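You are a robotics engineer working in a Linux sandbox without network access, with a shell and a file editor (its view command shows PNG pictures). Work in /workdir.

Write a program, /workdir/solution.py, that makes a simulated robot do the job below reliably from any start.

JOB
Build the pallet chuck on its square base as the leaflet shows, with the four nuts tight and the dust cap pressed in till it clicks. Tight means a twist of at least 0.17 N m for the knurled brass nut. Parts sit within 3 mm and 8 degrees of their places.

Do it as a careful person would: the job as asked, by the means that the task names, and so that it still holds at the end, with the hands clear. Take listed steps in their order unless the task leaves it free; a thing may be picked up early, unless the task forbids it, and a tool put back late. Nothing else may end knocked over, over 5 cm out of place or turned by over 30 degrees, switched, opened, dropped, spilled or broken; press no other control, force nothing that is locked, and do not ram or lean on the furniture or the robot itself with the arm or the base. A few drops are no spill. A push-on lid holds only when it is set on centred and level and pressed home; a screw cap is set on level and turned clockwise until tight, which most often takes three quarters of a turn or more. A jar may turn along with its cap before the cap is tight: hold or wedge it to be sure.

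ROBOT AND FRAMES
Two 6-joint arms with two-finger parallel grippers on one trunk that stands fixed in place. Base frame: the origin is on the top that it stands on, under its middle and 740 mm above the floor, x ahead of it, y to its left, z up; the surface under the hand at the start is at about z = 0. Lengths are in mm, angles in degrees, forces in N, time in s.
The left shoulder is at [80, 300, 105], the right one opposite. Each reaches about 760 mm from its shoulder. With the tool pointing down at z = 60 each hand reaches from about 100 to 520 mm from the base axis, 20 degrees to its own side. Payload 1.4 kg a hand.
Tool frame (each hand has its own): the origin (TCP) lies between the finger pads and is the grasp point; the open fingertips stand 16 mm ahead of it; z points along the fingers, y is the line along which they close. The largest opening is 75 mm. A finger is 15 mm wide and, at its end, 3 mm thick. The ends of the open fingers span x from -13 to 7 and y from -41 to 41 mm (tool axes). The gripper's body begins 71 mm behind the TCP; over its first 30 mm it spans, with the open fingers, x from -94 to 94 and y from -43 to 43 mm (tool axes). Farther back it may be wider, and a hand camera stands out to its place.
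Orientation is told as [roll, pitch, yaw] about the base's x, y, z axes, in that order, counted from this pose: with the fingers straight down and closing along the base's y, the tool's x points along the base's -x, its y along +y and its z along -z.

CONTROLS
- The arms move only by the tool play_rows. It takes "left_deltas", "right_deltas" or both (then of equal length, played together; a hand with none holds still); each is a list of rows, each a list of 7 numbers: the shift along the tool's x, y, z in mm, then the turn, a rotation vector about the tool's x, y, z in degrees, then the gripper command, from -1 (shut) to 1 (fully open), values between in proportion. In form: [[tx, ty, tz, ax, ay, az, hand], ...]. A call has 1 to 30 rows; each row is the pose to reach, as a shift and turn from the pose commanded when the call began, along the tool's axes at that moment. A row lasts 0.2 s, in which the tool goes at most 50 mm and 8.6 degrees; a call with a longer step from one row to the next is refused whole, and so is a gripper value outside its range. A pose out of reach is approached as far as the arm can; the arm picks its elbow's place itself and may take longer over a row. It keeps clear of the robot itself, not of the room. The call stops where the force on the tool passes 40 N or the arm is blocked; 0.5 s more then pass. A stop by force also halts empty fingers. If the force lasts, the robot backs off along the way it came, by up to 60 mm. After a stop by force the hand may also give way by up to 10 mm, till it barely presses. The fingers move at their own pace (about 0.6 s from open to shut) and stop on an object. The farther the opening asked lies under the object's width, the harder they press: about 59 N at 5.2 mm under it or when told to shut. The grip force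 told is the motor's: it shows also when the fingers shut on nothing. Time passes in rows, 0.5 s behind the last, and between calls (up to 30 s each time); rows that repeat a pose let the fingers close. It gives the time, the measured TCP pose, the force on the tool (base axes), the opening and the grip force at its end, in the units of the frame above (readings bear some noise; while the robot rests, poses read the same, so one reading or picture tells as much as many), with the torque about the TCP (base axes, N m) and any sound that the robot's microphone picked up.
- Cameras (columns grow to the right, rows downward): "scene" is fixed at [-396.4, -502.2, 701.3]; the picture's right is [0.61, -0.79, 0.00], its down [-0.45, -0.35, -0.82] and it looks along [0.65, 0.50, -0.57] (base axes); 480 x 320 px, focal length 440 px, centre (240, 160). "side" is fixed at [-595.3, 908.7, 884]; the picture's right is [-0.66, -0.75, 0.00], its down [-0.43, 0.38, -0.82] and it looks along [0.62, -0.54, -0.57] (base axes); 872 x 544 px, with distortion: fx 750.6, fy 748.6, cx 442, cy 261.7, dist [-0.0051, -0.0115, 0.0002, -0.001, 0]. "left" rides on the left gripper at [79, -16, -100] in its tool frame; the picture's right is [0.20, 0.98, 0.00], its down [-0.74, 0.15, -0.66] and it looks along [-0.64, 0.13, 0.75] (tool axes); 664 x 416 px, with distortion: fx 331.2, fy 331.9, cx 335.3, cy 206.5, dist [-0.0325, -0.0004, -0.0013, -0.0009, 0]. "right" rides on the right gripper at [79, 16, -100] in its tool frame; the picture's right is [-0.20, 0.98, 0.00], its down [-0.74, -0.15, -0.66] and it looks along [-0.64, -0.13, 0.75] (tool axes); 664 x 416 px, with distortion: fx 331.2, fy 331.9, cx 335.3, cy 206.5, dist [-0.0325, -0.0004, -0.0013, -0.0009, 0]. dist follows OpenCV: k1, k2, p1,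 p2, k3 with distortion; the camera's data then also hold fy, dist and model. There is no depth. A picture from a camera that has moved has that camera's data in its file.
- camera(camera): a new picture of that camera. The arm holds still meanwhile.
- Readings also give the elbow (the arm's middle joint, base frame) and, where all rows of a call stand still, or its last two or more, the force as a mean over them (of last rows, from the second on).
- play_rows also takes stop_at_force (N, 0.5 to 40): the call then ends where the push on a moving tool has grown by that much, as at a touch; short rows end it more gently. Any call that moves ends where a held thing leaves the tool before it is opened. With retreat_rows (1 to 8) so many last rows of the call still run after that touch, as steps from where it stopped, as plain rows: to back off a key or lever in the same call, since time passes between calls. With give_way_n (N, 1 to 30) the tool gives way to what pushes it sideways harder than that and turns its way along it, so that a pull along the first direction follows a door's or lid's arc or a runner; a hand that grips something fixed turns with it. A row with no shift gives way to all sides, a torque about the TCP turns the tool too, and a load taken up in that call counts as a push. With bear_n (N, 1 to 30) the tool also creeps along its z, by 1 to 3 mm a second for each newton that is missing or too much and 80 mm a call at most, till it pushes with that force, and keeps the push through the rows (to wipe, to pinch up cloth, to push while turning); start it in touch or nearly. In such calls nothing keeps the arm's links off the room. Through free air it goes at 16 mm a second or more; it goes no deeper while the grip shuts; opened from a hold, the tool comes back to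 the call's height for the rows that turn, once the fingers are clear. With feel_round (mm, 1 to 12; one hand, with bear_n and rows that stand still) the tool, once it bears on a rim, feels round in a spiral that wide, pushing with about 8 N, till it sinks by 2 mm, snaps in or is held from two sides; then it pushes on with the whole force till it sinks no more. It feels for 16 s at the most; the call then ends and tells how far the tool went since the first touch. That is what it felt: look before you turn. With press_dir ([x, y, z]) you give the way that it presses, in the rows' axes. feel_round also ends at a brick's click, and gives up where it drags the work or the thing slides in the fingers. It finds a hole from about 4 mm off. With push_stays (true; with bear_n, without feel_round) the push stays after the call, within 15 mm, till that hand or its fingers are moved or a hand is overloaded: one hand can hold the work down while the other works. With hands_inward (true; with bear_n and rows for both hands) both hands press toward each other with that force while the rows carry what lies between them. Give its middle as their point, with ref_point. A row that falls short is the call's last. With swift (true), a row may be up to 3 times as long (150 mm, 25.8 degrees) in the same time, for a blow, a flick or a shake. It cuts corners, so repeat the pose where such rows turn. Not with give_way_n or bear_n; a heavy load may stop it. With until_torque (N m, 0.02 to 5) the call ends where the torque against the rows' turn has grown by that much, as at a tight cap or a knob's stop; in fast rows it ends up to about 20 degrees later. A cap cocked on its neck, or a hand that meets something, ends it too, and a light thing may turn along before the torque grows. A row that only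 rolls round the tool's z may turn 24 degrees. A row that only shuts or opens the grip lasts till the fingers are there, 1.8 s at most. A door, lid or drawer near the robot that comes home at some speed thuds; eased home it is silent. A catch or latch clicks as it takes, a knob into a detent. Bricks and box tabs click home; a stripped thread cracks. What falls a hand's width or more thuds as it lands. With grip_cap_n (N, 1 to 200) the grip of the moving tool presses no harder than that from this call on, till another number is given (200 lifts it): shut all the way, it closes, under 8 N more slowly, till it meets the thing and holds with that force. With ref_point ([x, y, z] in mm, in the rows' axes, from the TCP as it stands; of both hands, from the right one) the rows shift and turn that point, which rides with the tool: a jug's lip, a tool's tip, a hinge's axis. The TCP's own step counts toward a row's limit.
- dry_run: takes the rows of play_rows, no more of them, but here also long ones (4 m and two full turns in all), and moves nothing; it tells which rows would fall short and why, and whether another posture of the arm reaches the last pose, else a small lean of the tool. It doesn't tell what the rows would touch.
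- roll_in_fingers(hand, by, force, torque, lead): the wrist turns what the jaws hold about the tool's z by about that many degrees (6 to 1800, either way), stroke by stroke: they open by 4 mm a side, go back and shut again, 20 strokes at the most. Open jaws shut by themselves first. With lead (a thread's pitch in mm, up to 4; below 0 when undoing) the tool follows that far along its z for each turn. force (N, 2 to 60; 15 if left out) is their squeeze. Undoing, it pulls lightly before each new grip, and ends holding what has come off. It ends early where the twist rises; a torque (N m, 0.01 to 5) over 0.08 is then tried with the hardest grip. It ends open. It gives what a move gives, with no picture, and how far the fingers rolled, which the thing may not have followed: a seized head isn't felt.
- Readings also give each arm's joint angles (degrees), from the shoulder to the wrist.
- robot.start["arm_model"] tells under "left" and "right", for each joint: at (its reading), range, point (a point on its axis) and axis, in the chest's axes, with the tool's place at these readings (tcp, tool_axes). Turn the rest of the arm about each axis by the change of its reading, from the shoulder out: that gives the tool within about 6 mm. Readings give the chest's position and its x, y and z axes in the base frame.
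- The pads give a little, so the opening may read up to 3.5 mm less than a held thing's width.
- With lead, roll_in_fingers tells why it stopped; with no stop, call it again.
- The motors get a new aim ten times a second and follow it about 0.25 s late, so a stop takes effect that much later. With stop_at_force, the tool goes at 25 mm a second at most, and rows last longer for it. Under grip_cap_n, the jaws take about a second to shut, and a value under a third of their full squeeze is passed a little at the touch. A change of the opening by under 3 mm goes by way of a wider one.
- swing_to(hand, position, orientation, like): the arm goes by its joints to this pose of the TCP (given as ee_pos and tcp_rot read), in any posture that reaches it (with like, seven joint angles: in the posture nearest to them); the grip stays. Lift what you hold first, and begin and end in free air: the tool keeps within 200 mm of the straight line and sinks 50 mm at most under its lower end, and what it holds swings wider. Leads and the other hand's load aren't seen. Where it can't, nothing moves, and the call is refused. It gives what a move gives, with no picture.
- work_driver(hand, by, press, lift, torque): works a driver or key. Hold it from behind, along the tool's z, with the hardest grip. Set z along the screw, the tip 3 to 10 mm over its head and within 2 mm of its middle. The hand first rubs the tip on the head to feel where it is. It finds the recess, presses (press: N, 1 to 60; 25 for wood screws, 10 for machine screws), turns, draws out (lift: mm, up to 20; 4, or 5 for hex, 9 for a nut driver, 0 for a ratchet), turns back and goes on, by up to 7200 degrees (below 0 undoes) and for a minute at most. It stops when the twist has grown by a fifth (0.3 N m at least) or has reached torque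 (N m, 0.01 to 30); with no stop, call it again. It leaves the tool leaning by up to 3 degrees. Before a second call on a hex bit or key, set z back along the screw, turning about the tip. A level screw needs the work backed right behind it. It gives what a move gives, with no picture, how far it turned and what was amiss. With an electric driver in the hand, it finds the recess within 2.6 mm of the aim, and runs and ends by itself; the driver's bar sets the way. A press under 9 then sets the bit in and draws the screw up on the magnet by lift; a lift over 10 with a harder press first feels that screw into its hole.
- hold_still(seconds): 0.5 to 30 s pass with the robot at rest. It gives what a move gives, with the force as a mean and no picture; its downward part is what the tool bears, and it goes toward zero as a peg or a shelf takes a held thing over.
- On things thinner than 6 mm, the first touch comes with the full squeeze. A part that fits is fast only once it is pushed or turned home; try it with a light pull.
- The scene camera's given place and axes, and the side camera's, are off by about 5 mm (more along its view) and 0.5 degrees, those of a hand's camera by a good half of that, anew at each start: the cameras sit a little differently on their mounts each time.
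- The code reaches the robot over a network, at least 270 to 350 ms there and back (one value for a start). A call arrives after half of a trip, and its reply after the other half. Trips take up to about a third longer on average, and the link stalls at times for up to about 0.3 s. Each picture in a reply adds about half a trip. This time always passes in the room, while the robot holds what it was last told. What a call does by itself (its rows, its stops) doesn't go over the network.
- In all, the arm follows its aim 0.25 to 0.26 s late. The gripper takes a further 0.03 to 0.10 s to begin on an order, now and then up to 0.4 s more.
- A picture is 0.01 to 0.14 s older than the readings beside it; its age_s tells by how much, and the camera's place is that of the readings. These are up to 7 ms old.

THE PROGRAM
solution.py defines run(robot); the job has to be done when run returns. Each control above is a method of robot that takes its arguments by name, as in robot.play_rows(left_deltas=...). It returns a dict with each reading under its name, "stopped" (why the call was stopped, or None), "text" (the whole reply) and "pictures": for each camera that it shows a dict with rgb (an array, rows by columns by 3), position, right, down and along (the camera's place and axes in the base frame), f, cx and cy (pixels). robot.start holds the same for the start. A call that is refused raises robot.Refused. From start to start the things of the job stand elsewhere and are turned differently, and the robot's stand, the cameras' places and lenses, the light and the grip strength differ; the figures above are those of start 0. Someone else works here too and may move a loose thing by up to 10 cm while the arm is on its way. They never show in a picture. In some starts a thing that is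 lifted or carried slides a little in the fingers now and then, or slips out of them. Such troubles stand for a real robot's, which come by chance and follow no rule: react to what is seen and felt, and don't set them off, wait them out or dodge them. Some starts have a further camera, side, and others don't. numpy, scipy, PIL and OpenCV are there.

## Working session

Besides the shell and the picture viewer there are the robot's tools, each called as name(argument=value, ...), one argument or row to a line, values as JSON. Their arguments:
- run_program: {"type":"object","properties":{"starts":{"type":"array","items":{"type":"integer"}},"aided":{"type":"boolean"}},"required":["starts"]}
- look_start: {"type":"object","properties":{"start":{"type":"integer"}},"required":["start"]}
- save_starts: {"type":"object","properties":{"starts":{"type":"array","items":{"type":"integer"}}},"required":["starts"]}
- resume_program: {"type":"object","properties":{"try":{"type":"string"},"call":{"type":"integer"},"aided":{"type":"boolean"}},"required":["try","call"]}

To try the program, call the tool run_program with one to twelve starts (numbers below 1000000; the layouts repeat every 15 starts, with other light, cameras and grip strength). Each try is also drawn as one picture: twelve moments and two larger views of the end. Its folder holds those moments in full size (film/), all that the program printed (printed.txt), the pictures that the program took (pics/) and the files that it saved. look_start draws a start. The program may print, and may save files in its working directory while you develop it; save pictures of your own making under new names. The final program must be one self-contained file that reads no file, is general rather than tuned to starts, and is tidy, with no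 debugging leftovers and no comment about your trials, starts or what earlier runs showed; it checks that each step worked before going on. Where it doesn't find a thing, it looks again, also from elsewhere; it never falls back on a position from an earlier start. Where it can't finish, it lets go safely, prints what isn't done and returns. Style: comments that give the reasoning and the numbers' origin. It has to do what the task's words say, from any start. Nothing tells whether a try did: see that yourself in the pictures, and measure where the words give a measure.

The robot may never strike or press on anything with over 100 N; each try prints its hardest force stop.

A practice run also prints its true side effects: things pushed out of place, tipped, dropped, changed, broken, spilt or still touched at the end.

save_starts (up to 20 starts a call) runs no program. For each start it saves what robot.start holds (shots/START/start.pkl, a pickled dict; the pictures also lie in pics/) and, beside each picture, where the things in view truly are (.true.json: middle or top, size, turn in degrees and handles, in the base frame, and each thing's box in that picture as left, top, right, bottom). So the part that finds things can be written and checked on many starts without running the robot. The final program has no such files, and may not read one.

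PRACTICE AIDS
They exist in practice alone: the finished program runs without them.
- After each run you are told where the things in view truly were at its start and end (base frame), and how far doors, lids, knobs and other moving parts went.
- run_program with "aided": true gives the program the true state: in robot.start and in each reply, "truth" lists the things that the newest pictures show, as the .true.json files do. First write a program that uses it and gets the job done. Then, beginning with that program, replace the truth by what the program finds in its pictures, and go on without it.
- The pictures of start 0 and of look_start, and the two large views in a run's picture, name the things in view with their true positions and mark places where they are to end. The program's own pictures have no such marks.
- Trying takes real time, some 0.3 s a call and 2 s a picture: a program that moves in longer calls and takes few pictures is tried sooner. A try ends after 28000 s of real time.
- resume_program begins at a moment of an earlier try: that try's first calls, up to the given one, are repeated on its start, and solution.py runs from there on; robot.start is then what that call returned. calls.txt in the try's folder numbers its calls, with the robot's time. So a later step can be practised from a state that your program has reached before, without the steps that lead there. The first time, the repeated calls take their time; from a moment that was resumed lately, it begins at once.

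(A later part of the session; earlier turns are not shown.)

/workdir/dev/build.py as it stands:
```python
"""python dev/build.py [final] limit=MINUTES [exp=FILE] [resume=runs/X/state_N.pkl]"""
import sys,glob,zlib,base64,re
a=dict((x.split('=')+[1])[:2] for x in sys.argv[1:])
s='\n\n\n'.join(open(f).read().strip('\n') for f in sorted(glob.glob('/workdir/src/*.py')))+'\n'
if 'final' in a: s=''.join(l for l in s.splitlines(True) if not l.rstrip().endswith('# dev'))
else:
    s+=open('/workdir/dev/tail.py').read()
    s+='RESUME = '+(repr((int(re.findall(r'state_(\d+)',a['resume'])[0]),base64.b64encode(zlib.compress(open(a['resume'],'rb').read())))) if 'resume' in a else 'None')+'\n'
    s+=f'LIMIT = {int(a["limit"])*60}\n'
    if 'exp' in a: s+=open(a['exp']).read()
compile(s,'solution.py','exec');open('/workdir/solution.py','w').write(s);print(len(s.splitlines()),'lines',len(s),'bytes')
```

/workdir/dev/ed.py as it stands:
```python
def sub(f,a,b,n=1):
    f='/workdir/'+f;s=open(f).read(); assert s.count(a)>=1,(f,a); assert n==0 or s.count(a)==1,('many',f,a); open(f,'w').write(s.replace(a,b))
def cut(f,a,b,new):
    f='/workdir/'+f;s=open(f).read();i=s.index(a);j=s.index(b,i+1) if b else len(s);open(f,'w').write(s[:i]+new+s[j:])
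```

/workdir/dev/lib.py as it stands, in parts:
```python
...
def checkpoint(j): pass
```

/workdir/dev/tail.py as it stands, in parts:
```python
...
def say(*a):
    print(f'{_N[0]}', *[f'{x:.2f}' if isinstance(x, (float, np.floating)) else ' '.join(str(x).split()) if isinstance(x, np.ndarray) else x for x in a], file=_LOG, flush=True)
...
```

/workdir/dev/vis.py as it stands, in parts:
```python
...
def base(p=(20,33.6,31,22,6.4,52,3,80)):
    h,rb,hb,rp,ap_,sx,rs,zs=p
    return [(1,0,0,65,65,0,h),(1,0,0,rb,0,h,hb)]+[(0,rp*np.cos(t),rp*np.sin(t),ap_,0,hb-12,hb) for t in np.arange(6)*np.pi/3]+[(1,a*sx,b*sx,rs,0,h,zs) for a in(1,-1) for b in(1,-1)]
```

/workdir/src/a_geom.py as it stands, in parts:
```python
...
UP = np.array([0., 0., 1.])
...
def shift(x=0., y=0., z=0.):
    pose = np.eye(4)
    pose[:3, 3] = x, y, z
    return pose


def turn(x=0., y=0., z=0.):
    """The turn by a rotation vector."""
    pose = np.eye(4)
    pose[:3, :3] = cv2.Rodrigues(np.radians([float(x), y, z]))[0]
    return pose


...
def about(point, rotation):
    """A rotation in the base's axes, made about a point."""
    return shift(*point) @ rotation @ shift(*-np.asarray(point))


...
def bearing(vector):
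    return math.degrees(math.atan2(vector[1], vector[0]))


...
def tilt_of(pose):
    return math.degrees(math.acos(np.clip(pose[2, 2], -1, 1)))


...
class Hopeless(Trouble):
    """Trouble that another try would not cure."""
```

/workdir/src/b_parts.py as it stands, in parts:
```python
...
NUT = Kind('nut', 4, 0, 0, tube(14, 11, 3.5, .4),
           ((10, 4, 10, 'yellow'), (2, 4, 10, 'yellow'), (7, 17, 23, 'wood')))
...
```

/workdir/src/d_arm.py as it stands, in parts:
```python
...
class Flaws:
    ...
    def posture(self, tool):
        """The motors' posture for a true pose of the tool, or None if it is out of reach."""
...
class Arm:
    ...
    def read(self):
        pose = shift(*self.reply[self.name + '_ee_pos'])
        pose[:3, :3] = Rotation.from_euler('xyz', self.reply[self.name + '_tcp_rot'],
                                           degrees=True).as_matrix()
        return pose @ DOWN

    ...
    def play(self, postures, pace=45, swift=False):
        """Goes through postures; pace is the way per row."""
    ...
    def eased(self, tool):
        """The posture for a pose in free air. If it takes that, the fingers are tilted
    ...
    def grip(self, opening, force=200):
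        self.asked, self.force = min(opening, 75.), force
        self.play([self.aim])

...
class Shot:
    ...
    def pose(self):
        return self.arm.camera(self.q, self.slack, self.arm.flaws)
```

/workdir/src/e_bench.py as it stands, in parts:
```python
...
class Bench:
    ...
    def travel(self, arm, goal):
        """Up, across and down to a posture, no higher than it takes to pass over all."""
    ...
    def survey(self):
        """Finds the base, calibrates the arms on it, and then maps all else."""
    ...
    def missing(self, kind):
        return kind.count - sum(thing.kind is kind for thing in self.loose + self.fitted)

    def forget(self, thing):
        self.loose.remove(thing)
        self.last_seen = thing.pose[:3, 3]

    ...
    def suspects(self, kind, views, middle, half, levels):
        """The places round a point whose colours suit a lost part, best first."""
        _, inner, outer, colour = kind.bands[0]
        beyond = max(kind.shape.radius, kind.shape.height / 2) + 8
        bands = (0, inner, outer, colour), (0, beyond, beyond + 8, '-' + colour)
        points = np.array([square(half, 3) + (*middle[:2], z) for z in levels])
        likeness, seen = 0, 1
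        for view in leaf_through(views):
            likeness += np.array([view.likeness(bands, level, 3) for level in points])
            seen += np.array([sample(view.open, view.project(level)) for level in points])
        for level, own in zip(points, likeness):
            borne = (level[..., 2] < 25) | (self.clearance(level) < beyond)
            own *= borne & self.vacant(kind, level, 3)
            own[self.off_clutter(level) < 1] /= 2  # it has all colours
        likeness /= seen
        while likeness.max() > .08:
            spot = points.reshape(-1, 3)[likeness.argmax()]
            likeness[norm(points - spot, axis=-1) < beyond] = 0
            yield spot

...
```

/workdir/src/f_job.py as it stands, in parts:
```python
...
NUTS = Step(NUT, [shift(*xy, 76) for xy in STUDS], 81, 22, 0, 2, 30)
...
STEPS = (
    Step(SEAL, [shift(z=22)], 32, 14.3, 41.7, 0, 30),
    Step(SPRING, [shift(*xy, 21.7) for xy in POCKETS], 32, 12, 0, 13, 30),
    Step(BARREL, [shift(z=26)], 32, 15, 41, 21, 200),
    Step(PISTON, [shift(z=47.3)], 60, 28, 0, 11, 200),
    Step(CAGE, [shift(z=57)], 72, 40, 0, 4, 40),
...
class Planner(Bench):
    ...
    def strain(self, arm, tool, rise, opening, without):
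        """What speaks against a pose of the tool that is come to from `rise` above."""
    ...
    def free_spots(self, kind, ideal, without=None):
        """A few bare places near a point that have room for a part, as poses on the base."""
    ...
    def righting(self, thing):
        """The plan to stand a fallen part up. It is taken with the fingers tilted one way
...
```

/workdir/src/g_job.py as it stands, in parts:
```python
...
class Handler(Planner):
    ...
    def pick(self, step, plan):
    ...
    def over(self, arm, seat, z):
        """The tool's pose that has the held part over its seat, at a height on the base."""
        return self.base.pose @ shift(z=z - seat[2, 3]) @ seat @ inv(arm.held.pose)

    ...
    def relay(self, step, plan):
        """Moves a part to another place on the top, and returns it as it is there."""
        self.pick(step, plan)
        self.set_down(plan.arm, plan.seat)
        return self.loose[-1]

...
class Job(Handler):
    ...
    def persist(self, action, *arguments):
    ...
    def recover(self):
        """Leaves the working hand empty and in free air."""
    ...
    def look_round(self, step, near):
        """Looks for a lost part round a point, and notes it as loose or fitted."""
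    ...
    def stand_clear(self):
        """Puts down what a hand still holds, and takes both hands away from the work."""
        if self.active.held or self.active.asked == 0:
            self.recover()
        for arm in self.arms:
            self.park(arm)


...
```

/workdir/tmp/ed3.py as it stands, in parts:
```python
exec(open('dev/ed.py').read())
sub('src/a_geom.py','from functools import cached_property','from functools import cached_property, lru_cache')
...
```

View /workdir/tmp/m.png

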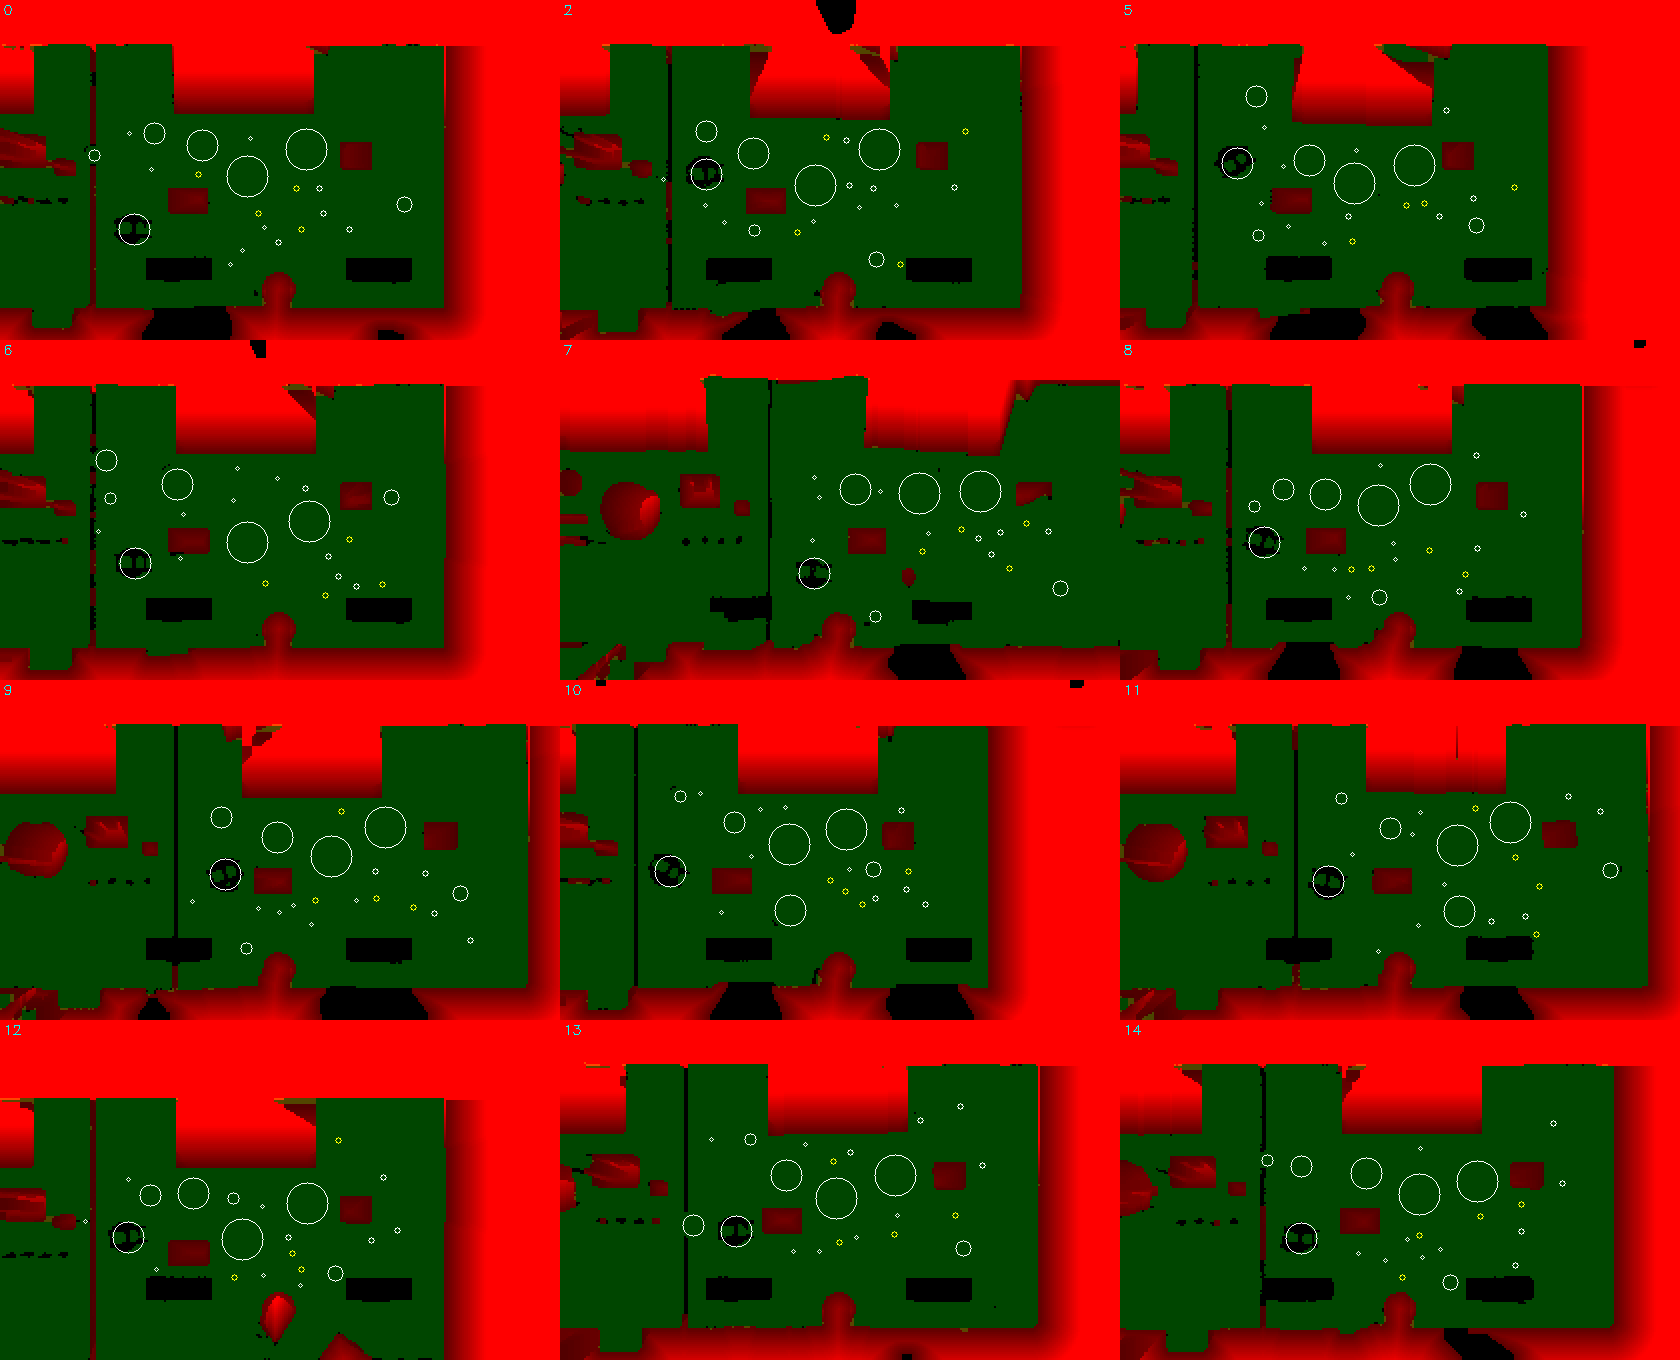

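```bash
cd /workdir && export OMP_NUM_THREADS=1 OPENBLAS_NUM_THREADS=1 && time python dev/mock.py 2>&1 | cut -c1-700
```

```text
0 [339.  98.] [] 492 calls 911 s; cpu 23 seal:l7 ring:l1 ring:l1 ring:l1 ring:l1 ring:l2 ring:l2 rrel:l1 ston:l15 cage:l5 over:r5/16 nut:l1 nut:l1 nut:l2 nut:l4 Sl21 Sl17 Sl21 Sl21 Sl21 Sl17 Sl21 Sl21 Sl21 lock:l2 lock:l3/8 lock:l4/16 lock:l7/24  cap:r6/24 

2 [315.  74.] [] 505 calls 935 s; cpu 31 seal:l7 ring:l1 ring:l1 ring:l1 ring:l2 ring:l2 ring:r2/8 rrel:l2/8 ston:l15 cage:l4 over:r4/16 nut:l1 nut:r2/8 nut:l2/8 nut:r26/24@[  76. -181.] Sl21 Sl13 Sl21 Sl21 Sl21 Sl13 Sl21 Sl21 Sl21 lock:r2/8 lock:r3/8 lock:l4/16 lock:l7  cap:l3/8 

5 [319. 136.] [] 493 calls 934 s; cpu 28 seal:l7 ring:l1 ring:l1 ring:l1 ring:l2 ring:l2 ring:l4/12 rrel:l1 ston:l21/24@[580. 430.] cage:l4 over:l2/8 nut:l0 nut:l1 nut:l1 nut:r3/16 Sl20 Sl20 Sl20 Sl21 Sl20 Sl20 Sl20 Sl21 Sl20 lock:l2 lock:r3/16 lock:l6/12 lock:r13/38  cap:l6/24 

6 [261.  97.] [] 492 calls 922 s; cpu 30 seal:l7 ring:l1 ring:l1 ring:l1 ring:l1/8 ring:l3 ring:l4/16 rrel:l1 ston:l18/16 cage:l4 over:l2/8 nut:l1 nut:r1 nut:r3/16 nut:r14/33 Sl21 Sl21 Sl20 Sl21 Sl21 Sl21 Sl20 Sl21 Sl21 lock:r2/8 lock:r3/8 lock:l6/16 lock:l27/38@[ 131. -229.]  cap:r4/16 

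8 [373.  65.] [] 521 calls 947 s; cpu 27 seal:l7 ring:l1 ring:l1 ring:l1 ring:l2 ring:l2 ring:l5/8 rrel:l1 ston:l15 cage:l4 over:r4/16 nut:l1 nut:l1 nut:l2/8 nut:r3/16 Sl21 Sl13 Sl19 Sl21 Sl21 Sl13 Sl19 Sl21 Sl21 lock:r3/8 lock:r4/16 lock:r7/24 lock:r15(RELAY 59)/12 lock:l3/8  cap:l2/8 

9 [ 341. -156.] [] 490 calls 903 s; cpu 29 seal:r9 ring:r1 ring:r1 ring:r1 ring:r1 ring:r2 ring:r10/32 rrel:r2 ston:l21/24@[457. 176.] cage:r5 over:r1 nut:r0 nut:r1 nut:r1 nut:r3/8 Sr21 Sr21 Sr19 Sr21 Sr21 Sr21 Sr19 Sr21 Sr21 lock:r1 lock:r1/8 lock:r2/8 lock:r2/8  cap:r1 

10 [378. 151.] [] 516 calls 956 s; cpu 23 seal:l7 ring:l1 ring:l2 ring:l2 ring:l3 ring:l3 ring:l3/8 rrel:l1 ston:l15 cage:l6/8 over:l2/8 nut:l1 nut:l1 nut:l2 nut:l6/24 Sl21 Sl19 Sl21 Sl21 Sl21 Sl19 Sl21 Sl21 Sl21 lock:l3/8 lock:r6/24 lock:l10/32 lock:r13(RELAY inf) lock:l3  cap:l2 

11 [ 373. -174.] [] 511 calls 946 s; cpu 24 seal:r10 ring:r1 ring:r1 ring:r2 ring:r2 ring:r4/16 ring:r6/12 rrel:r1 ston:r16 cage:l15/32 over:r1 nut:r1 nut:r1 nut:r5/16 nut:r8/24 Sr20 Sr21 Sr20 Sr20 Sr20 Sr21 Sr20 Sr20 Sr20 lock:r3/8 lock:r4/16 lock:r13 lock:r41(RELAY 77)/24@[ 146. -275.] lock:r2  cap:r2 

13 [334.  12.] [] 506 calls 990 s; cpu 24 seal:l7 ring:l1 ring:l1 ring:r1 ring:r2 ring:l3 ring:l3/8 rrel:l2/8 ston:l15 cage:l6/8 over:r2/8 nut:r1 nut:l1 nut:r2/8 nut:l2/8 Sl21 Sr17 Sl19 Sr20 Sl21 Sr17 Sl19 Sr20 Sl21 lock:r3/8 lock:r7/24 lock:r7/16 lock:r10/32  cap:r2/8 

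12 [212. 113.] [] 490 calls 912 s; cpu 32 seal:l7 ring:l1 ring:l1 ring:l1 ring:l1 ring:r4 ring:l17/24 rrel:l1 ston:l14 cage:l4 over:l2/8 nut:l1 nut:l1 nut:l1 nut:r2/8 Sl21 Sl21 Sl21 Sl21 Sl21 Sl21 Sl21 Sl21 Sl21 lock:l1 lock:r2/8 lock:r3/16 lock:r4/16  cap:l3 

14 [347. -57.] [] 569 calls 1064 s; cpu 28 seal:l10/16 ring:r1 ring:r1 ring:r2 ring:l2/8 ring:r2/8 ring:r4/16 rrel:l4/16 ston:l18/16 cage:l7/16 over:r2/8 nut:r1 nut:r1/8 nut:r2/8 nut:r3/16 Sl17 Sr13 Sl9 Sr20 Sl17 Sr13 Sl9 Sr20 Sl17 lock:r1/8 lock:r3/8 lock:r9/24 lock:r42(RELAY 47)/40@[ 133. -347.] lock:r3/16  cap:r5/12 

multiprocessing.pool.RemoteTraceback: 
"""
Traceback (most recent call last):
  File "/workdir/dev/mock.py", line 45, in one
    u=job.build();job.stand_clear()
  File "/workdir/src/g_job.py", line 419, in build
    self.persist(self.fit_part, step)
    ~~~~~~~~~~~~^^^^^^^^^^^^^^^^^^^^^
  File "/workdir/src/g_job.py", line 212, in persist
    return action(*arguments)
  File "/workdir/src/g_job.py", line 294, in fit_part
    self.seek(step)
    ~~~~~~~~~^^^^^^
  File "/workdir/src/g_job.py", line 274, in seek
    if any(self.look_round(step, spot) for spot in (*islice(spots, 3), middle)):
                                                   ^^^^^^^^^^^^^^^^^^^^^^^^^^^
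  File "/workdir/src/e_bench.py", line 317, in suspects
    for level, own in zip(points, likeness):
                      ~~~^^^^^^^^^^^^^^^^^^
TypeError: 'int' object is not iterable
"""

The above exception was the direct cause of the following exception:

Traceback (most recent call last):
  File "/workdir/dev/mock.py", line 49, in <module>
    Pool(2).map(one,S,1)
    ~~~~~~~~~~~^^^^^^^^^
TypeError: 'int' object is not iterable
real	2m48.131s
user	5m6.773s
sys	0m1.490s
```

```bash
cd /workdir && export OMP_NUM_THREADS=1 OPENBLAS_NUM_THREADS=1 && python - <<'E'
exec(open('dev/ed.py').read())
sub('src/e_bench.py','likeness, seen = 0, 1','likeness, seen = np.zeros(points.shape[:3]), 1')
E
cat > dev/x_drop.py <<'E'

def experiment(job):
    job.survey(); checkpoint(job)
    rng = np.random.default_rng(int(abs(job.base.pose[0, 3]) * 10))
    order = [STEPS[1], STEPS[7], NUTS]
    k = int(rng.integers(3))
    for step in order[k:] + order[:k]:
        kind = step.kind
        try:
            things = [t for t in job.loose if t.kind is kind and not t.fallen]
            things = [things[int(rng.integers(len(things)))]]
            plan = job.plan(step, things, job.free_spots(kind, things[0].pose[:3, 3] * .7 + .3 * job.base.pose[:3, 3], things[0]), 40)
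            say('PLAN', kind.name, plan.cost, plan.arm.name, plan.thing.pose[:2, 3])
            if plan.cost > 100: continue
            job.pick(step, plan); arm = plan.arm
            tool = job.over(arm, plan.seat, 28); job.travel(arm, arm.eased(tool))
            for axis in ((0, 1), (0, -1), (1, 0), (-1, 0)):
                way = turn(z=bearing(tool[:3, 3] - arm.linkage.foot))[:3, :3] @ [*axis, 0]
                t = about(tool[:3, 3], turn(*way * (62 if kind is NUT else 45))) @ tool
                q = arm.flaws.posture(t)
                if q is not None and job.strain(arm, t, 5, 30, None) < 25: break
            else: q = arm.q
            arm.play([q, q]); arm.grip(36); arm.play([q]); arm.play([arm.eased(shift(z=30) @ tool)]); arm.grip(0, 30)
            say('DROPPED', kind.name, t[:3, 3])
            job.recover()
        except Trouble as e:
            say('TROUBLE in setup', e); job.recover()
        others = [t for t in job.loose if t.kind is kind]
        def fix():
            if job.missing(kind) and not (job.last_seen is not None and job.look_round(step, job.last_seen)): raise Hopeless('not found')
            t = job.loose[-1]
            for _ in range(3):
                if t.fallen: t = job.relay(step, job.righting(t))
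            job.forget(t); job.look_round(step, t.pose[:3, 3])
            say('RESULT', kind.name, job.missing(kind), tilt_of(job.loose[-1].pose))
        job.TRIES = 3
        try: job.persist(fix)
        except Trouble as e: say('GAVE UP', e); job.recover()
    job.stand_clear()
E
python dev/build.py limit=22 exp=dev/x_drop.py
```

```text
2050 lines 104893 bytes
```

run_program(
  starts=[15,16,17,18,19,21,26,29],
)

```text
start 15: the program ran to its end; ended at 415 s after 193 calls; force stops 0; side effects: none; picture: runs/019_start15/film.png
truly, at the start (base frame, mm): square chuck base middle [332.0, 98.0, 41.0], turned -91.0 degrees; yellow die spring middle [188.0, 47.0, 13.0], turned -55.0 degrees; yellow die spring middle [77.0, 147.0, 13.0], turned -102.0 degrees; yellow die spring middle [117.0, 111.0, 13.0], turned -55.0 degrees; yellow die spring middle [359.0, 386.0, 13.0], turned -73.0 degrees; yellow die spring middle [470.0, 451.0, 13.0], turned -109.0 degrees; yellow die spring middle [455.0, 87.0, 13.0], turned -1.0 degrees; red seal middle [181.0, 436.0, 14.0], turned -92.0 degrees; chuck barrel middle [433.0, 233.0, 17.0], turned -95.0 degrees; steel piston middle [468.0, 378.0, 13.0], turned -98.0 degrees; brass ball cage middle [402.0, 556.0, 9.0], turned -68.0 degrees; teal chuck cover middle [422.0, -79.0, 13.0], turned -96.0 degrees; steel key block middle [144.0, 4.0, 14.0], turned 21.0 degrees; steel key block middle [229.0, -130.0, 14.0], turned -128.0 degrees; steel key block middle [181.0, -208.0, 14.0], turned 63.0 degrees; steel key block middle [305.0, -119.0, 14.0], turned 90.0 degrees
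truly, at the end (base frame, mm): square chuck base middle [332.0, 98.0, 41.0], turned -91.0 degrees; yellow die spring middle [256.0, -93.0, 13.0], turned 64.0 degrees; yellow die spring middle [77.0, 147.0, 13.0], turned -102.0 degrees; yellow die spring middle [110.0, 127.0, 6.0], turned 23.0 degrees; yellow die spring middle [359.0, 386.0, 13.0], turned -73.0 degrees; yellow die spring middle [470.0, 451.0, 13.0], turned -109.0 degrees; red seal middle [181.0, 436.0, 14.0], turned -92.0 degrees; chuck barrel middle [433.0, 233.0, 17.0], turned -95.0 degrees; steel piston middle [468.0, 378.0, 13.0], turned -98.0 degrees; brass ball cage middle [402.0, 556.0, 9.0], turned -68.0 degrees; teal chuck cover middle [422.0, -79.0, 13.0], turned -96.0 degrees; steel key block middle [144.0, 4.0, 14.0], turned 21.0 degrees; steel key block middle [227.0, 128.0, 14.0], turned 119.0 degrees; steel key block middle [181.0, -208.0, 14.0], turned 63.0 degrees; steel key block middle [305.0, -119.0, 14.0], turned 90.0 degrees; knurled brass nut middle [230.0, 65.0, 7.0], turned 89.0 degrees

start 16: the program ran to its end; ended at 435 s after 210 calls; force stops 0; side effects: none; picture: runs/019_start16/film.png
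truly, at the start (base frame, mm): square chuck base middle [343.0, 50.0, 41.0], turned -90.0 degrees; yellow die spring middle [397.0, 155.0, 13.0], turned 163.0 degrees; yellow die spring middle [333.0, -79.0, 13.0], turned 66.0 degrees; yellow die spring middle [191.0, 302.0, 13.0], turned 164.0 degrees; yellow die spring middle [205.0, 61.0, 13.0], turned -20.0 degrees; yellow die spring middle [191.0, 101.0, 13.0], turned 168.0 degrees; yellow die spring middle [354.0, 425.0, 13.0], turned -21.0 degrees; red seal middle [248.0, 397.0, 14.0], turned -92.0 degrees; chuck barrel middle [395.0, 254.0, 17.0], turned 3.0 degrees; steel piston middle [558.0, 360.0, 13.0], turned -177.0 degrees; brass ball cage middle [444.0, 418.0, 9.0], turned -27.0 degrees; teal chuck cover middle [427.0, -117.0, 13.0], turned -91.0 degrees; steel key block middle [241.0, -229.0, 14.0], turned 172.0 degrees; steel key block middle [167.0, -292.0, 14.0], turned 133.0 degrees; steel key block middle [154.0, -164.0, 14.0], turned -79.0 degrees; steel key block middle [171.0, 1.0, 14.0], turned 32.0 degrees
truly, at the end (base frame, mm): square chuck base middle [343.0, 50.0, 41.0], turned -90.0 degrees; yellow die spring middle [333.0, -79.0, 13.0], turned 66.0 degrees; yellow die spring middle [191.0, 302.0, 13.0], turned 164.0 degrees; yellow die spring middle [205.0, 61.0, 13.0], turned -20.0 degrees; yellow die spring middle [304.0, 319.0, 13.0], turned 131.0 degrees; yellow die spring middle [354.0, 425.0, 13.0], turned -21.0 degrees; red seal middle [248.0, 397.0, 14.0], turned -92.0 degrees; chuck barrel middle [395.0, 254.0, 17.0], turned 3.0 degrees; steel piston middle [558.0, 360.0, 13.0], turned -177.0 degrees; brass ball cage middle [444.0, 418.0, 9.0], turned -27.0 degrees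; teal chuck cover middle [427.0, -117.0, 13.0], turned -91.0 degrees; steel key block middle [288.0, -295.0, 14.0], turned -120.0 degrees; steel key block middle [167.0, -292.0, 14.0], turned 133.0 degrees; steel key block middle [154.0, -164.0, 14.0], turned -79.0 degrees; steel key block middle [171.0, 1.0, 14.0], turned 32.0 degrees; knurled brass nut middle [221.0, -90.0, 7.0], turned -31.0 degrees

start 17: the program ran to its end; ended at 422 s after 202 calls; force stops 0; side effects: none; picture: runs/019_start17/film.png
truly, at the start (base frame, mm): square chuck base middle [309.0, 73.0, 41.0], turned -87.0 degrees; yellow die spring middle [334.0, 530.0, 13.0], turned -168.0 degrees; yellow die spring middle [253.0, 403.0, 13.0], turned -15.0 degrees; yellow die spring middle [254.0, -170.0, 13.0], turned 127.0 degrees; yellow die spring middle [203.0, 347.0, 13.0], turned 149.0 degrees; yellow die spring middle [207.0, 78.0, 13.0], turned 115.0 degrees; yellow die spring middle [247.0, -58.0, 13.0], turned 145.0 degrees; red seal middle [348.0, 402.0, 14.0], turned -87.0 degrees; chuck barrel middle [412.0, 259.0, 17.0], turned -158.0 degrees; steel piston middle [476.0, 403.0, 13.0], turned -138.0 degrees; brass ball cage middle [179.0, 256.0, 9.0], turned -31.0 degrees; teal chuck cover middle [423.0, -118.0, 13.0], turned 88.0 degrees; steel key block middle [450.0, -19.0, 14.0], turned 128.0 degrees; steel key block middle [315.0, -30.0, 14.0], turned 149.0 degrees; steel key block middle [304.0, -99.0, 14.0], turned 39.0 degrees; steel key block middle [308.0, -344.0, 14.0], turned -66.0 degrees
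truly, at the end (base frame, mm): square chuck base middle [309.0, 73.0, 41.0], turned -87.0 degrees; yellow die spring middle [334.0, 530.0, 13.0], turned -168.0 degrees; yellow die spring middle [253.0, 403.0, 13.0], turned -15.0 degrees; yellow die spring middle [283.0, -292.0, 13.0], turned 121.0 degrees; yellow die spring middle [203.0, 347.0, 13.0], turned 149.0 degrees; yellow die spring middle [207.0, 78.0, 13.0], turned 115.0 degrees; yellow die spring middle [247.0, -58.0, 13.0], turned 145.0 degrees; red seal middle [348.0, 402.0, 14.0], turned -87.0 degrees; chuck barrel middle [412.0, 259.0, 17.0], turned -158.0 degrees; steel piston middle [476.0, 403.0, 13.0], turned -138.0 degrees; brass ball cage middle [179.0, 256.0, 9.0], turned -31.0 degrees; teal chuck cover middle [423.0, -118.0, 13.0], turned 88.0 degrees; steel key block middle [376.0, -2.0, 14.0], turned 3.0 degrees; steel key block middle [315.0, -30.0, 14.0], turned 149.0 degrees; steel key block middle [304.0, -99.0, 14.0], turned 39.0 degrees; knurled brass nut middle [459.0, 41.0, 7.0], turned 61.0 degrees

start 18: the program ran to its end; ended at 433 s after 221 calls; force stops 0; side effects: none; picture: runs/019_start18/film.png
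truly, at the start (base frame, mm): square chuck base middle [274.0, -49.0, 41.0], turned 89.0 degrees; yellow die spring middle [158.0, 39.0, 13.0], turned 137.0 degrees; yellow die spring middle [330.0, 90.0, 13.0], turned -135.0 degrees; yellow die spring middle [433.0, 35.0, 13.0], turned 99.0 degrees; yellow die spring middle [291.0, 42.0, 13.0], turned -135.0 degrees; yellow die spring middle [381.0, -14.0, 13.0], turned 23.0 degrees; yellow die spring middle [417.0, -54.0, 13.0], turned -116.0 degrees; red seal middle [238.0, 280.0, 14.0], turned -114.0 degrees; chuck barrel middle [486.0, 321.0, 17.0], turned 174.0 degrees; steel piston middle [446.0, 109.0, 13.0], turned -75.0 degrees; brass ball cage middle [384.0, 290.0, 9.0], turned -69.0 degrees; teal chuck cover middle [443.0, -175.0, 13.0], turned 90.0 degrees; steel key block middle [265.0, -245.0, 14.0], turned 24.0 degrees; steel key block middle [278.0, -330.0, 14.0], turned 75.0 degrees; steel key block middle [340.0, -496.0, 14.0], turned 44.0 degrees; steel key block middle [470.0, -425.0, 14.0], turned 77.0 degrees
truly, at the end (base frame, mm): square chuck base middle [274.0, -49.0, 41.0], turned 89.0 degrees; yellow die spring middle [191.0, 204.0, 6.0], turned -106.0 degrees; yellow die spring middle [330.0, 90.0, 13.0], turned -135.0 degrees; yellow die spring middle [433.0, 35.0, 13.0], turned 99.0 degrees; yellow die spring middle [291.0, 42.0, 13.0], turned -135.0 degrees; yellow die spring middle [381.0, -14.0, 13.0], turned 23.0 degrees; yellow die spring middle [417.0, -54.0, 13.0], turned -116.0 degrees; red seal middle [238.0, 280.0, 14.0], turned -114.0 degrees; chuck barrel middle [486.0, 321.0, 17.0], turned 174.0 degrees; steel piston middle [446.0, 109.0, 13.0], turned -75.0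 degrees; brass ball cage middle [384.0, 290.0, 9.0], turned -69.0 degrees; teal chuck cover middle [443.0, -175.0, 13.0], turned 90.0 degrees; steel key block middle [305.0, -279.0, 14.0], turned -105.0 degrees; steel key block middle [278.0, -330.0, 14.0], turned 75.0 degrees; steel key block middle [340.0, -496.0, 14.0], turned 44.0 degrees; steel key block middle [470.0, -425.0, 14.0], turned 77.0 degrees

start 19: the program ran to its end; ended at 361 s after 169 calls; force stops 0; side effects: none; picture: runs/019_start19/film.png
truly, at the start (base frame, mm): square chuck base middle [347.0, 25.0, 41.0], turned -91.0 degrees; yellow die spring middle [189.0, 153.0, 13.0], turned 38.0 degrees; yellow die spring middle [204.0, 29.0, 13.0], turned -113.0 degrees; yellow die spring middle [457.0, 304.0, 13.0], turned 96.0 degrees; yellow die spring middle [231.0, 118.0, 13.0], turned 79.0 degrees; yellow die spring middle [318.0, 319.0, 13.0], turned -42.0 degrees; yellow die spring middle [456.0, 127.0, 13.0], turned 16.0 degrees; red seal middle [224.0, 389.0, 14.0], turned -91.0 degrees; chuck barrel middle [424.0, 211.0, 17.0], turned -16.0 degrees; steel piston middle [239.0, 512.0, 13.0], turned 56.0 degrees; brass ball cage middle [400.0, 502.0, 9.0], turned -68.0 degrees; teal chuck cover middle [408.0, -132.0, 13.0], turned -89.0 degrees; steel key block middle [621.0, -305.0, 14.0], turned -30.0 degrees; steel key block middle [476.0, -327.0, 14.0], turned -72.0 degrees; steel key block middle [218.0, -251.0, 14.0], turned 65.0 degrees; steel key block middle [294.0, -154.0, 14.0], turned -28.0 degrees
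truly, at the end (base frame, mm): square chuck base middle [347.0, 25.0, 41.0], turned -91.0 degrees; yellow die spring middle [189.0, 153.0, 13.0], turned 38.0 degrees; yellow die spring middle [127.0, 56.0, 13.0], turned -133.0 degrees; yellow die spring middle [457.0, 304.0, 13.0], turned 96.0 degrees; yellow die spring middle [231.0, 118.0, 13.0], turned 79.0 degrees; yellow die spring middle [318.0, 319.0, 13.0], turned -42.0 degrees; yellow die spring middle [456.0, 127.0, 13.0], turned 16.0 degrees; red seal middle [224.0, 389.0, 14.0], turned -91.0 degrees; chuck barrel middle [424.0, 211.0, 17.0], turned -16.0 degrees; steel piston middle [239.0, 512.0, 13.0], turned 56.0 degrees; brass ball cage middle [400.0, 502.0, 9.0], turned -68.0 degrees; teal chuck cover middle [408.0, -132.0, 13.0], turned -89.0 degrees; steel key block middle [621.0, -305.0, 14.0], turned -30.0 degrees; steel key block middle [476.0, -327.0, 14.0], turned -72.0 degrees; steel key block middle [281.0, -342.0, 14.0], turned -120.0 degrees; steel key block middle [294.0, -154.0, 14.0], turned -28.0 degrees

start 21: the program ran to its end; ended at 409 s after 207 calls; force stops 0; side effects: none; picture: runs/019_start21/film.png
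truly, at the start (base frame, mm): square chuck base middle [262.0, 91.0, 41.0], turned 10.0 degrees; yellow die spring middle [295.0, 544.0, 13.0], turned -172.0 degrees; yellow die spring middle [388.0, 140.0, 13.0], turned -101.0 degrees; yellow die spring middle [485.0, 127.0, 13.0], turned 132.0 degrees; yellow die spring middle [455.0, 7.0, 13.0], turned 139.0 degrees; yellow die spring middle [347.0, 290.0, 13.0], turned -7.0 degrees; yellow die spring middle [214.0, 299.0, 13.0], turned 121.0 degrees; red seal middle [199.0, 434.0, 14.0], turned -91.0 degrees; chuck barrel middle [438.0, 309.0, 17.0], turned 154.0 degrees; steel piston middle [507.0, 522.0, 13.0], turned -24.0 degrees; brass ball cage middle [396.0, 510.0, 9.0], turned -75.0 degrees; teal chuck cover middle [325.0, -87.0, 13.0], turned -102.0 degrees; steel key block middle [220.0, -147.0, 14.0], turned 74.0 degrees; steel key block middle [424.0, -75.0, 14.0], turned -91.0 degrees; steel key block middle [131.0, -229.0, 14.0], turned 133.0 degrees; steel key block middle [160.0, -176.0, 14.0], turned 34.0 degrees
truly, at the end (base frame, mm): square chuck base middle [262.0, 91.0, 41.0], turned 10.0 degrees; yellow die spring middle [295.0, 544.0, 13.0], turned -172.0 degrees; yellow die spring middle [388.0, 140.0, 13.0], turned -101.0 degrees; yellow die spring middle [485.0, 127.0, 13.0], turned 132.0 degrees; yellow die spring middle [455.0, 7.0, 13.0], turned 139.0 degrees; yellow die spring middle [298.0, 371.0, 13.0], turned 84.0 degrees; yellow die spring middle [214.0, 299.0, 13.0], turned 121.0 degrees; red seal middle [199.0, 434.0, 14.0], turned -91.0 degrees; chuck barrel middle [438.0, 309.0, 17.0], turned 154.0 degrees; steel piston middle [507.0, 522.0, 13.0], turned -24.0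 degrees; brass ball cage middle [396.0, 510.0, 9.0], turned -75.0 degrees; teal chuck cover middle [325.0, -87.0, 13.0], turned -102.0 degrees; steel key block middle [220.0, -147.0, 14.0], turned 74.0 degrees; steel key block middle [424.0, -75.0, 14.0], turned -91.0 degrees; steel key block middle [264.0, -324.0, 14.0], turned 60.0 degrees; steel key block middle [160.0, -176.0, 14.0], turned 34.0 degrees
Trying again: the key block is not where it was.

start 26: the program ran to its end; ended at 478 s after 229 calls; force stops 0; side effects: none; picture: runs/019_start26/film.png
truly, at the start (base frame, mm): square chuck base middle [372.0, -168.0, 41.0], turned 179.0 degrees; yellow die spring middle [472.0, -62.0, 13.0], turned 14.0 degrees; yellow die spring middle [407.0, -37.0, 13.0], turned 175.0 degrees; yellow die spring middle [347.0, 141.0, 13.0], turned -94.0 degrees; yellow die spring middle [132.0, -54.0, 13.0], turned 104.0 degrees; yellow die spring middle [256.0, -135.0, 13.0], turned -116.0 degrees; yellow die spring middle [56.0, 64.0, 13.0], turned 107.0 degrees; red seal middle [266.0, 215.0, 14.0], turned -104.0 degrees; chuck barrel middle [176.0, -180.0, 17.0], turned -6.0 degrees; steel piston middle [424.0, 26.0, 13.0], turned -166.0 degrees; brass ball cage middle [514.0, 175.0, 9.0], turned 122.0 degrees; teal chuck cover middle [441.0, -334.0, 13.0], turned -88.0 degrees; steel key block middle [473.0, -604.0, 14.0], turned -76.0 degrees; steel key block middle [146.0, -275.0, 14.0], turned -99.0 degrees; steel key block middle [159.0, -377.0, 14.0], turned 177.0 degrees; steel key block middle [518.0, -506.0, 14.0], turned -98.0 degrees
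truly, at the end (base frame, mm): square chuck base middle [372.0, -168.0, 41.0], turned 179.0 degrees; yellow die spring middle [472.0, -62.0, 13.0], turned 14.0 degrees; yellow die spring middle [407.0, -37.0, 13.0], turned 175.0 degrees; yellow die spring middle [347.0, 141.0, 13.0], turned -94.0 degrees; yellow die spring middle [132.0, -54.0, 13.0], turned 104.0 degrees; yellow die spring middle [256.0, -135.0, 13.0], turned -116.0 degrees; yellow die spring middle [197.0, -48.0, 6.0], turned -150.0 degrees; red seal middle [266.0, 215.0, 14.0], turned -104.0 degrees; chuck barrel middle [176.0, -180.0, 17.0], turned -6.0 degrees; steel piston middle [424.0, 26.0, 13.0], turned -166.0 degrees; brass ball cage middle [514.0, 175.0, 9.0], turned 122.0 degrees; teal chuck cover middle [441.0, -334.0, 13.0], turned -88.0 degrees; steel key block middle [473.0, -604.0, 14.0], turned -76.0 degrees; steel key block middle [146.0, -275.0, 14.0], turned -99.0 degrees; steel key block middle [318.0, -409.0, 14.0], turned 150.0 degrees; steel key block middle [518.0, -506.0, 14.0], turned -98.0 degrees

start 29: the program ran to its end; ended at 392 s after 187 calls; force stops 0; side effects: none; picture: runs/019_start29/film.png
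truly, at the start (base frame, mm): square chuck base middle [341.0, -56.0, 41.0], turned -88.0 degrees; yellow die spring middle [169.0, 126.0, 13.0], turned -2.0 degrees; yellow die spring middle [484.0, -59.0, 13.0], turned -76.0 degrees; yellow die spring middle [150.0, 47.0, 13.0], turned -27.0 degrees; yellow die spring middle [182.0, -118.0, 13.0], turned -151.0 degrees; yellow die spring middle [157.0, -67.0, 13.0], turned 23.0 degrees; yellow die spring middle [211.0, -19.0, 13.0], turned 55.0 degrees; red seal middle [216.0, 297.0, 14.0], turned -94.0 degrees; chuck barrel middle [410.0, 103.0, 17.0], turned -61.0 degrees; steel piston middle [431.0, 297.0, 13.0], turned -84.0 degrees; brass ball cage middle [448.0, 399.0, 9.0], turned 108.0 degrees; teal chuck cover middle [387.0, -230.0, 13.0], turned -102.0 degrees; steel key block middle [559.0, -460.0, 14.0], turned 80.0 degrees; steel key block middle [133.0, -345.0, 14.0], turned 83.0 degrees; steel key block middle [234.0, -364.0, 14.0], turned -59.0 degrees; steel key block middle [378.0, -486.0, 14.0], turned 69.0 degrees
truly, at the end (base frame, mm): square chuck base middle [341.0, -56.0, 41.0], turned -88.0 degrees; yellow die spring middle [169.0, 126.0, 13.0], turned -2.0 degrees; yellow die spring middle [484.0, -59.0, 13.0], turned -76.0 degrees; yellow die spring middle [150.0, 47.0, 13.0], turned -27.0 degrees; yellow die spring middle [170.0, -210.0, 13.0], turned 168.0 degrees; yellow die spring middle [157.0, -67.0, 13.0], turned 23.0 degrees; yellow die spring middle [211.0, -19.0, 13.0], turned 55.0 degrees; red seal middle [216.0, 297.0, 14.0], turned -94.0 degrees; chuck barrel middle [410.0, 103.0, 17.0], turned -61.0 degrees; steel piston middle [431.0, 297.0, 13.0], turned -84.0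 degrees; brass ball cage middle [448.0, 399.0, 9.0], turned 108.0 degrees; teal chuck cover middle [387.0, -230.0, 13.0], turned -102.0 degrees; steel key block middle [507.0, -397.0, 14.0], turned 19.0 degrees; steel key block middle [133.0, -345.0, 14.0], turned 83.0 degrees; steel key block middle [234.0, -364.0, 14.0], turned -59.0 degrees; steel key block middle [378.0, -486.0, 14.0], turned 69.0 degrees
```

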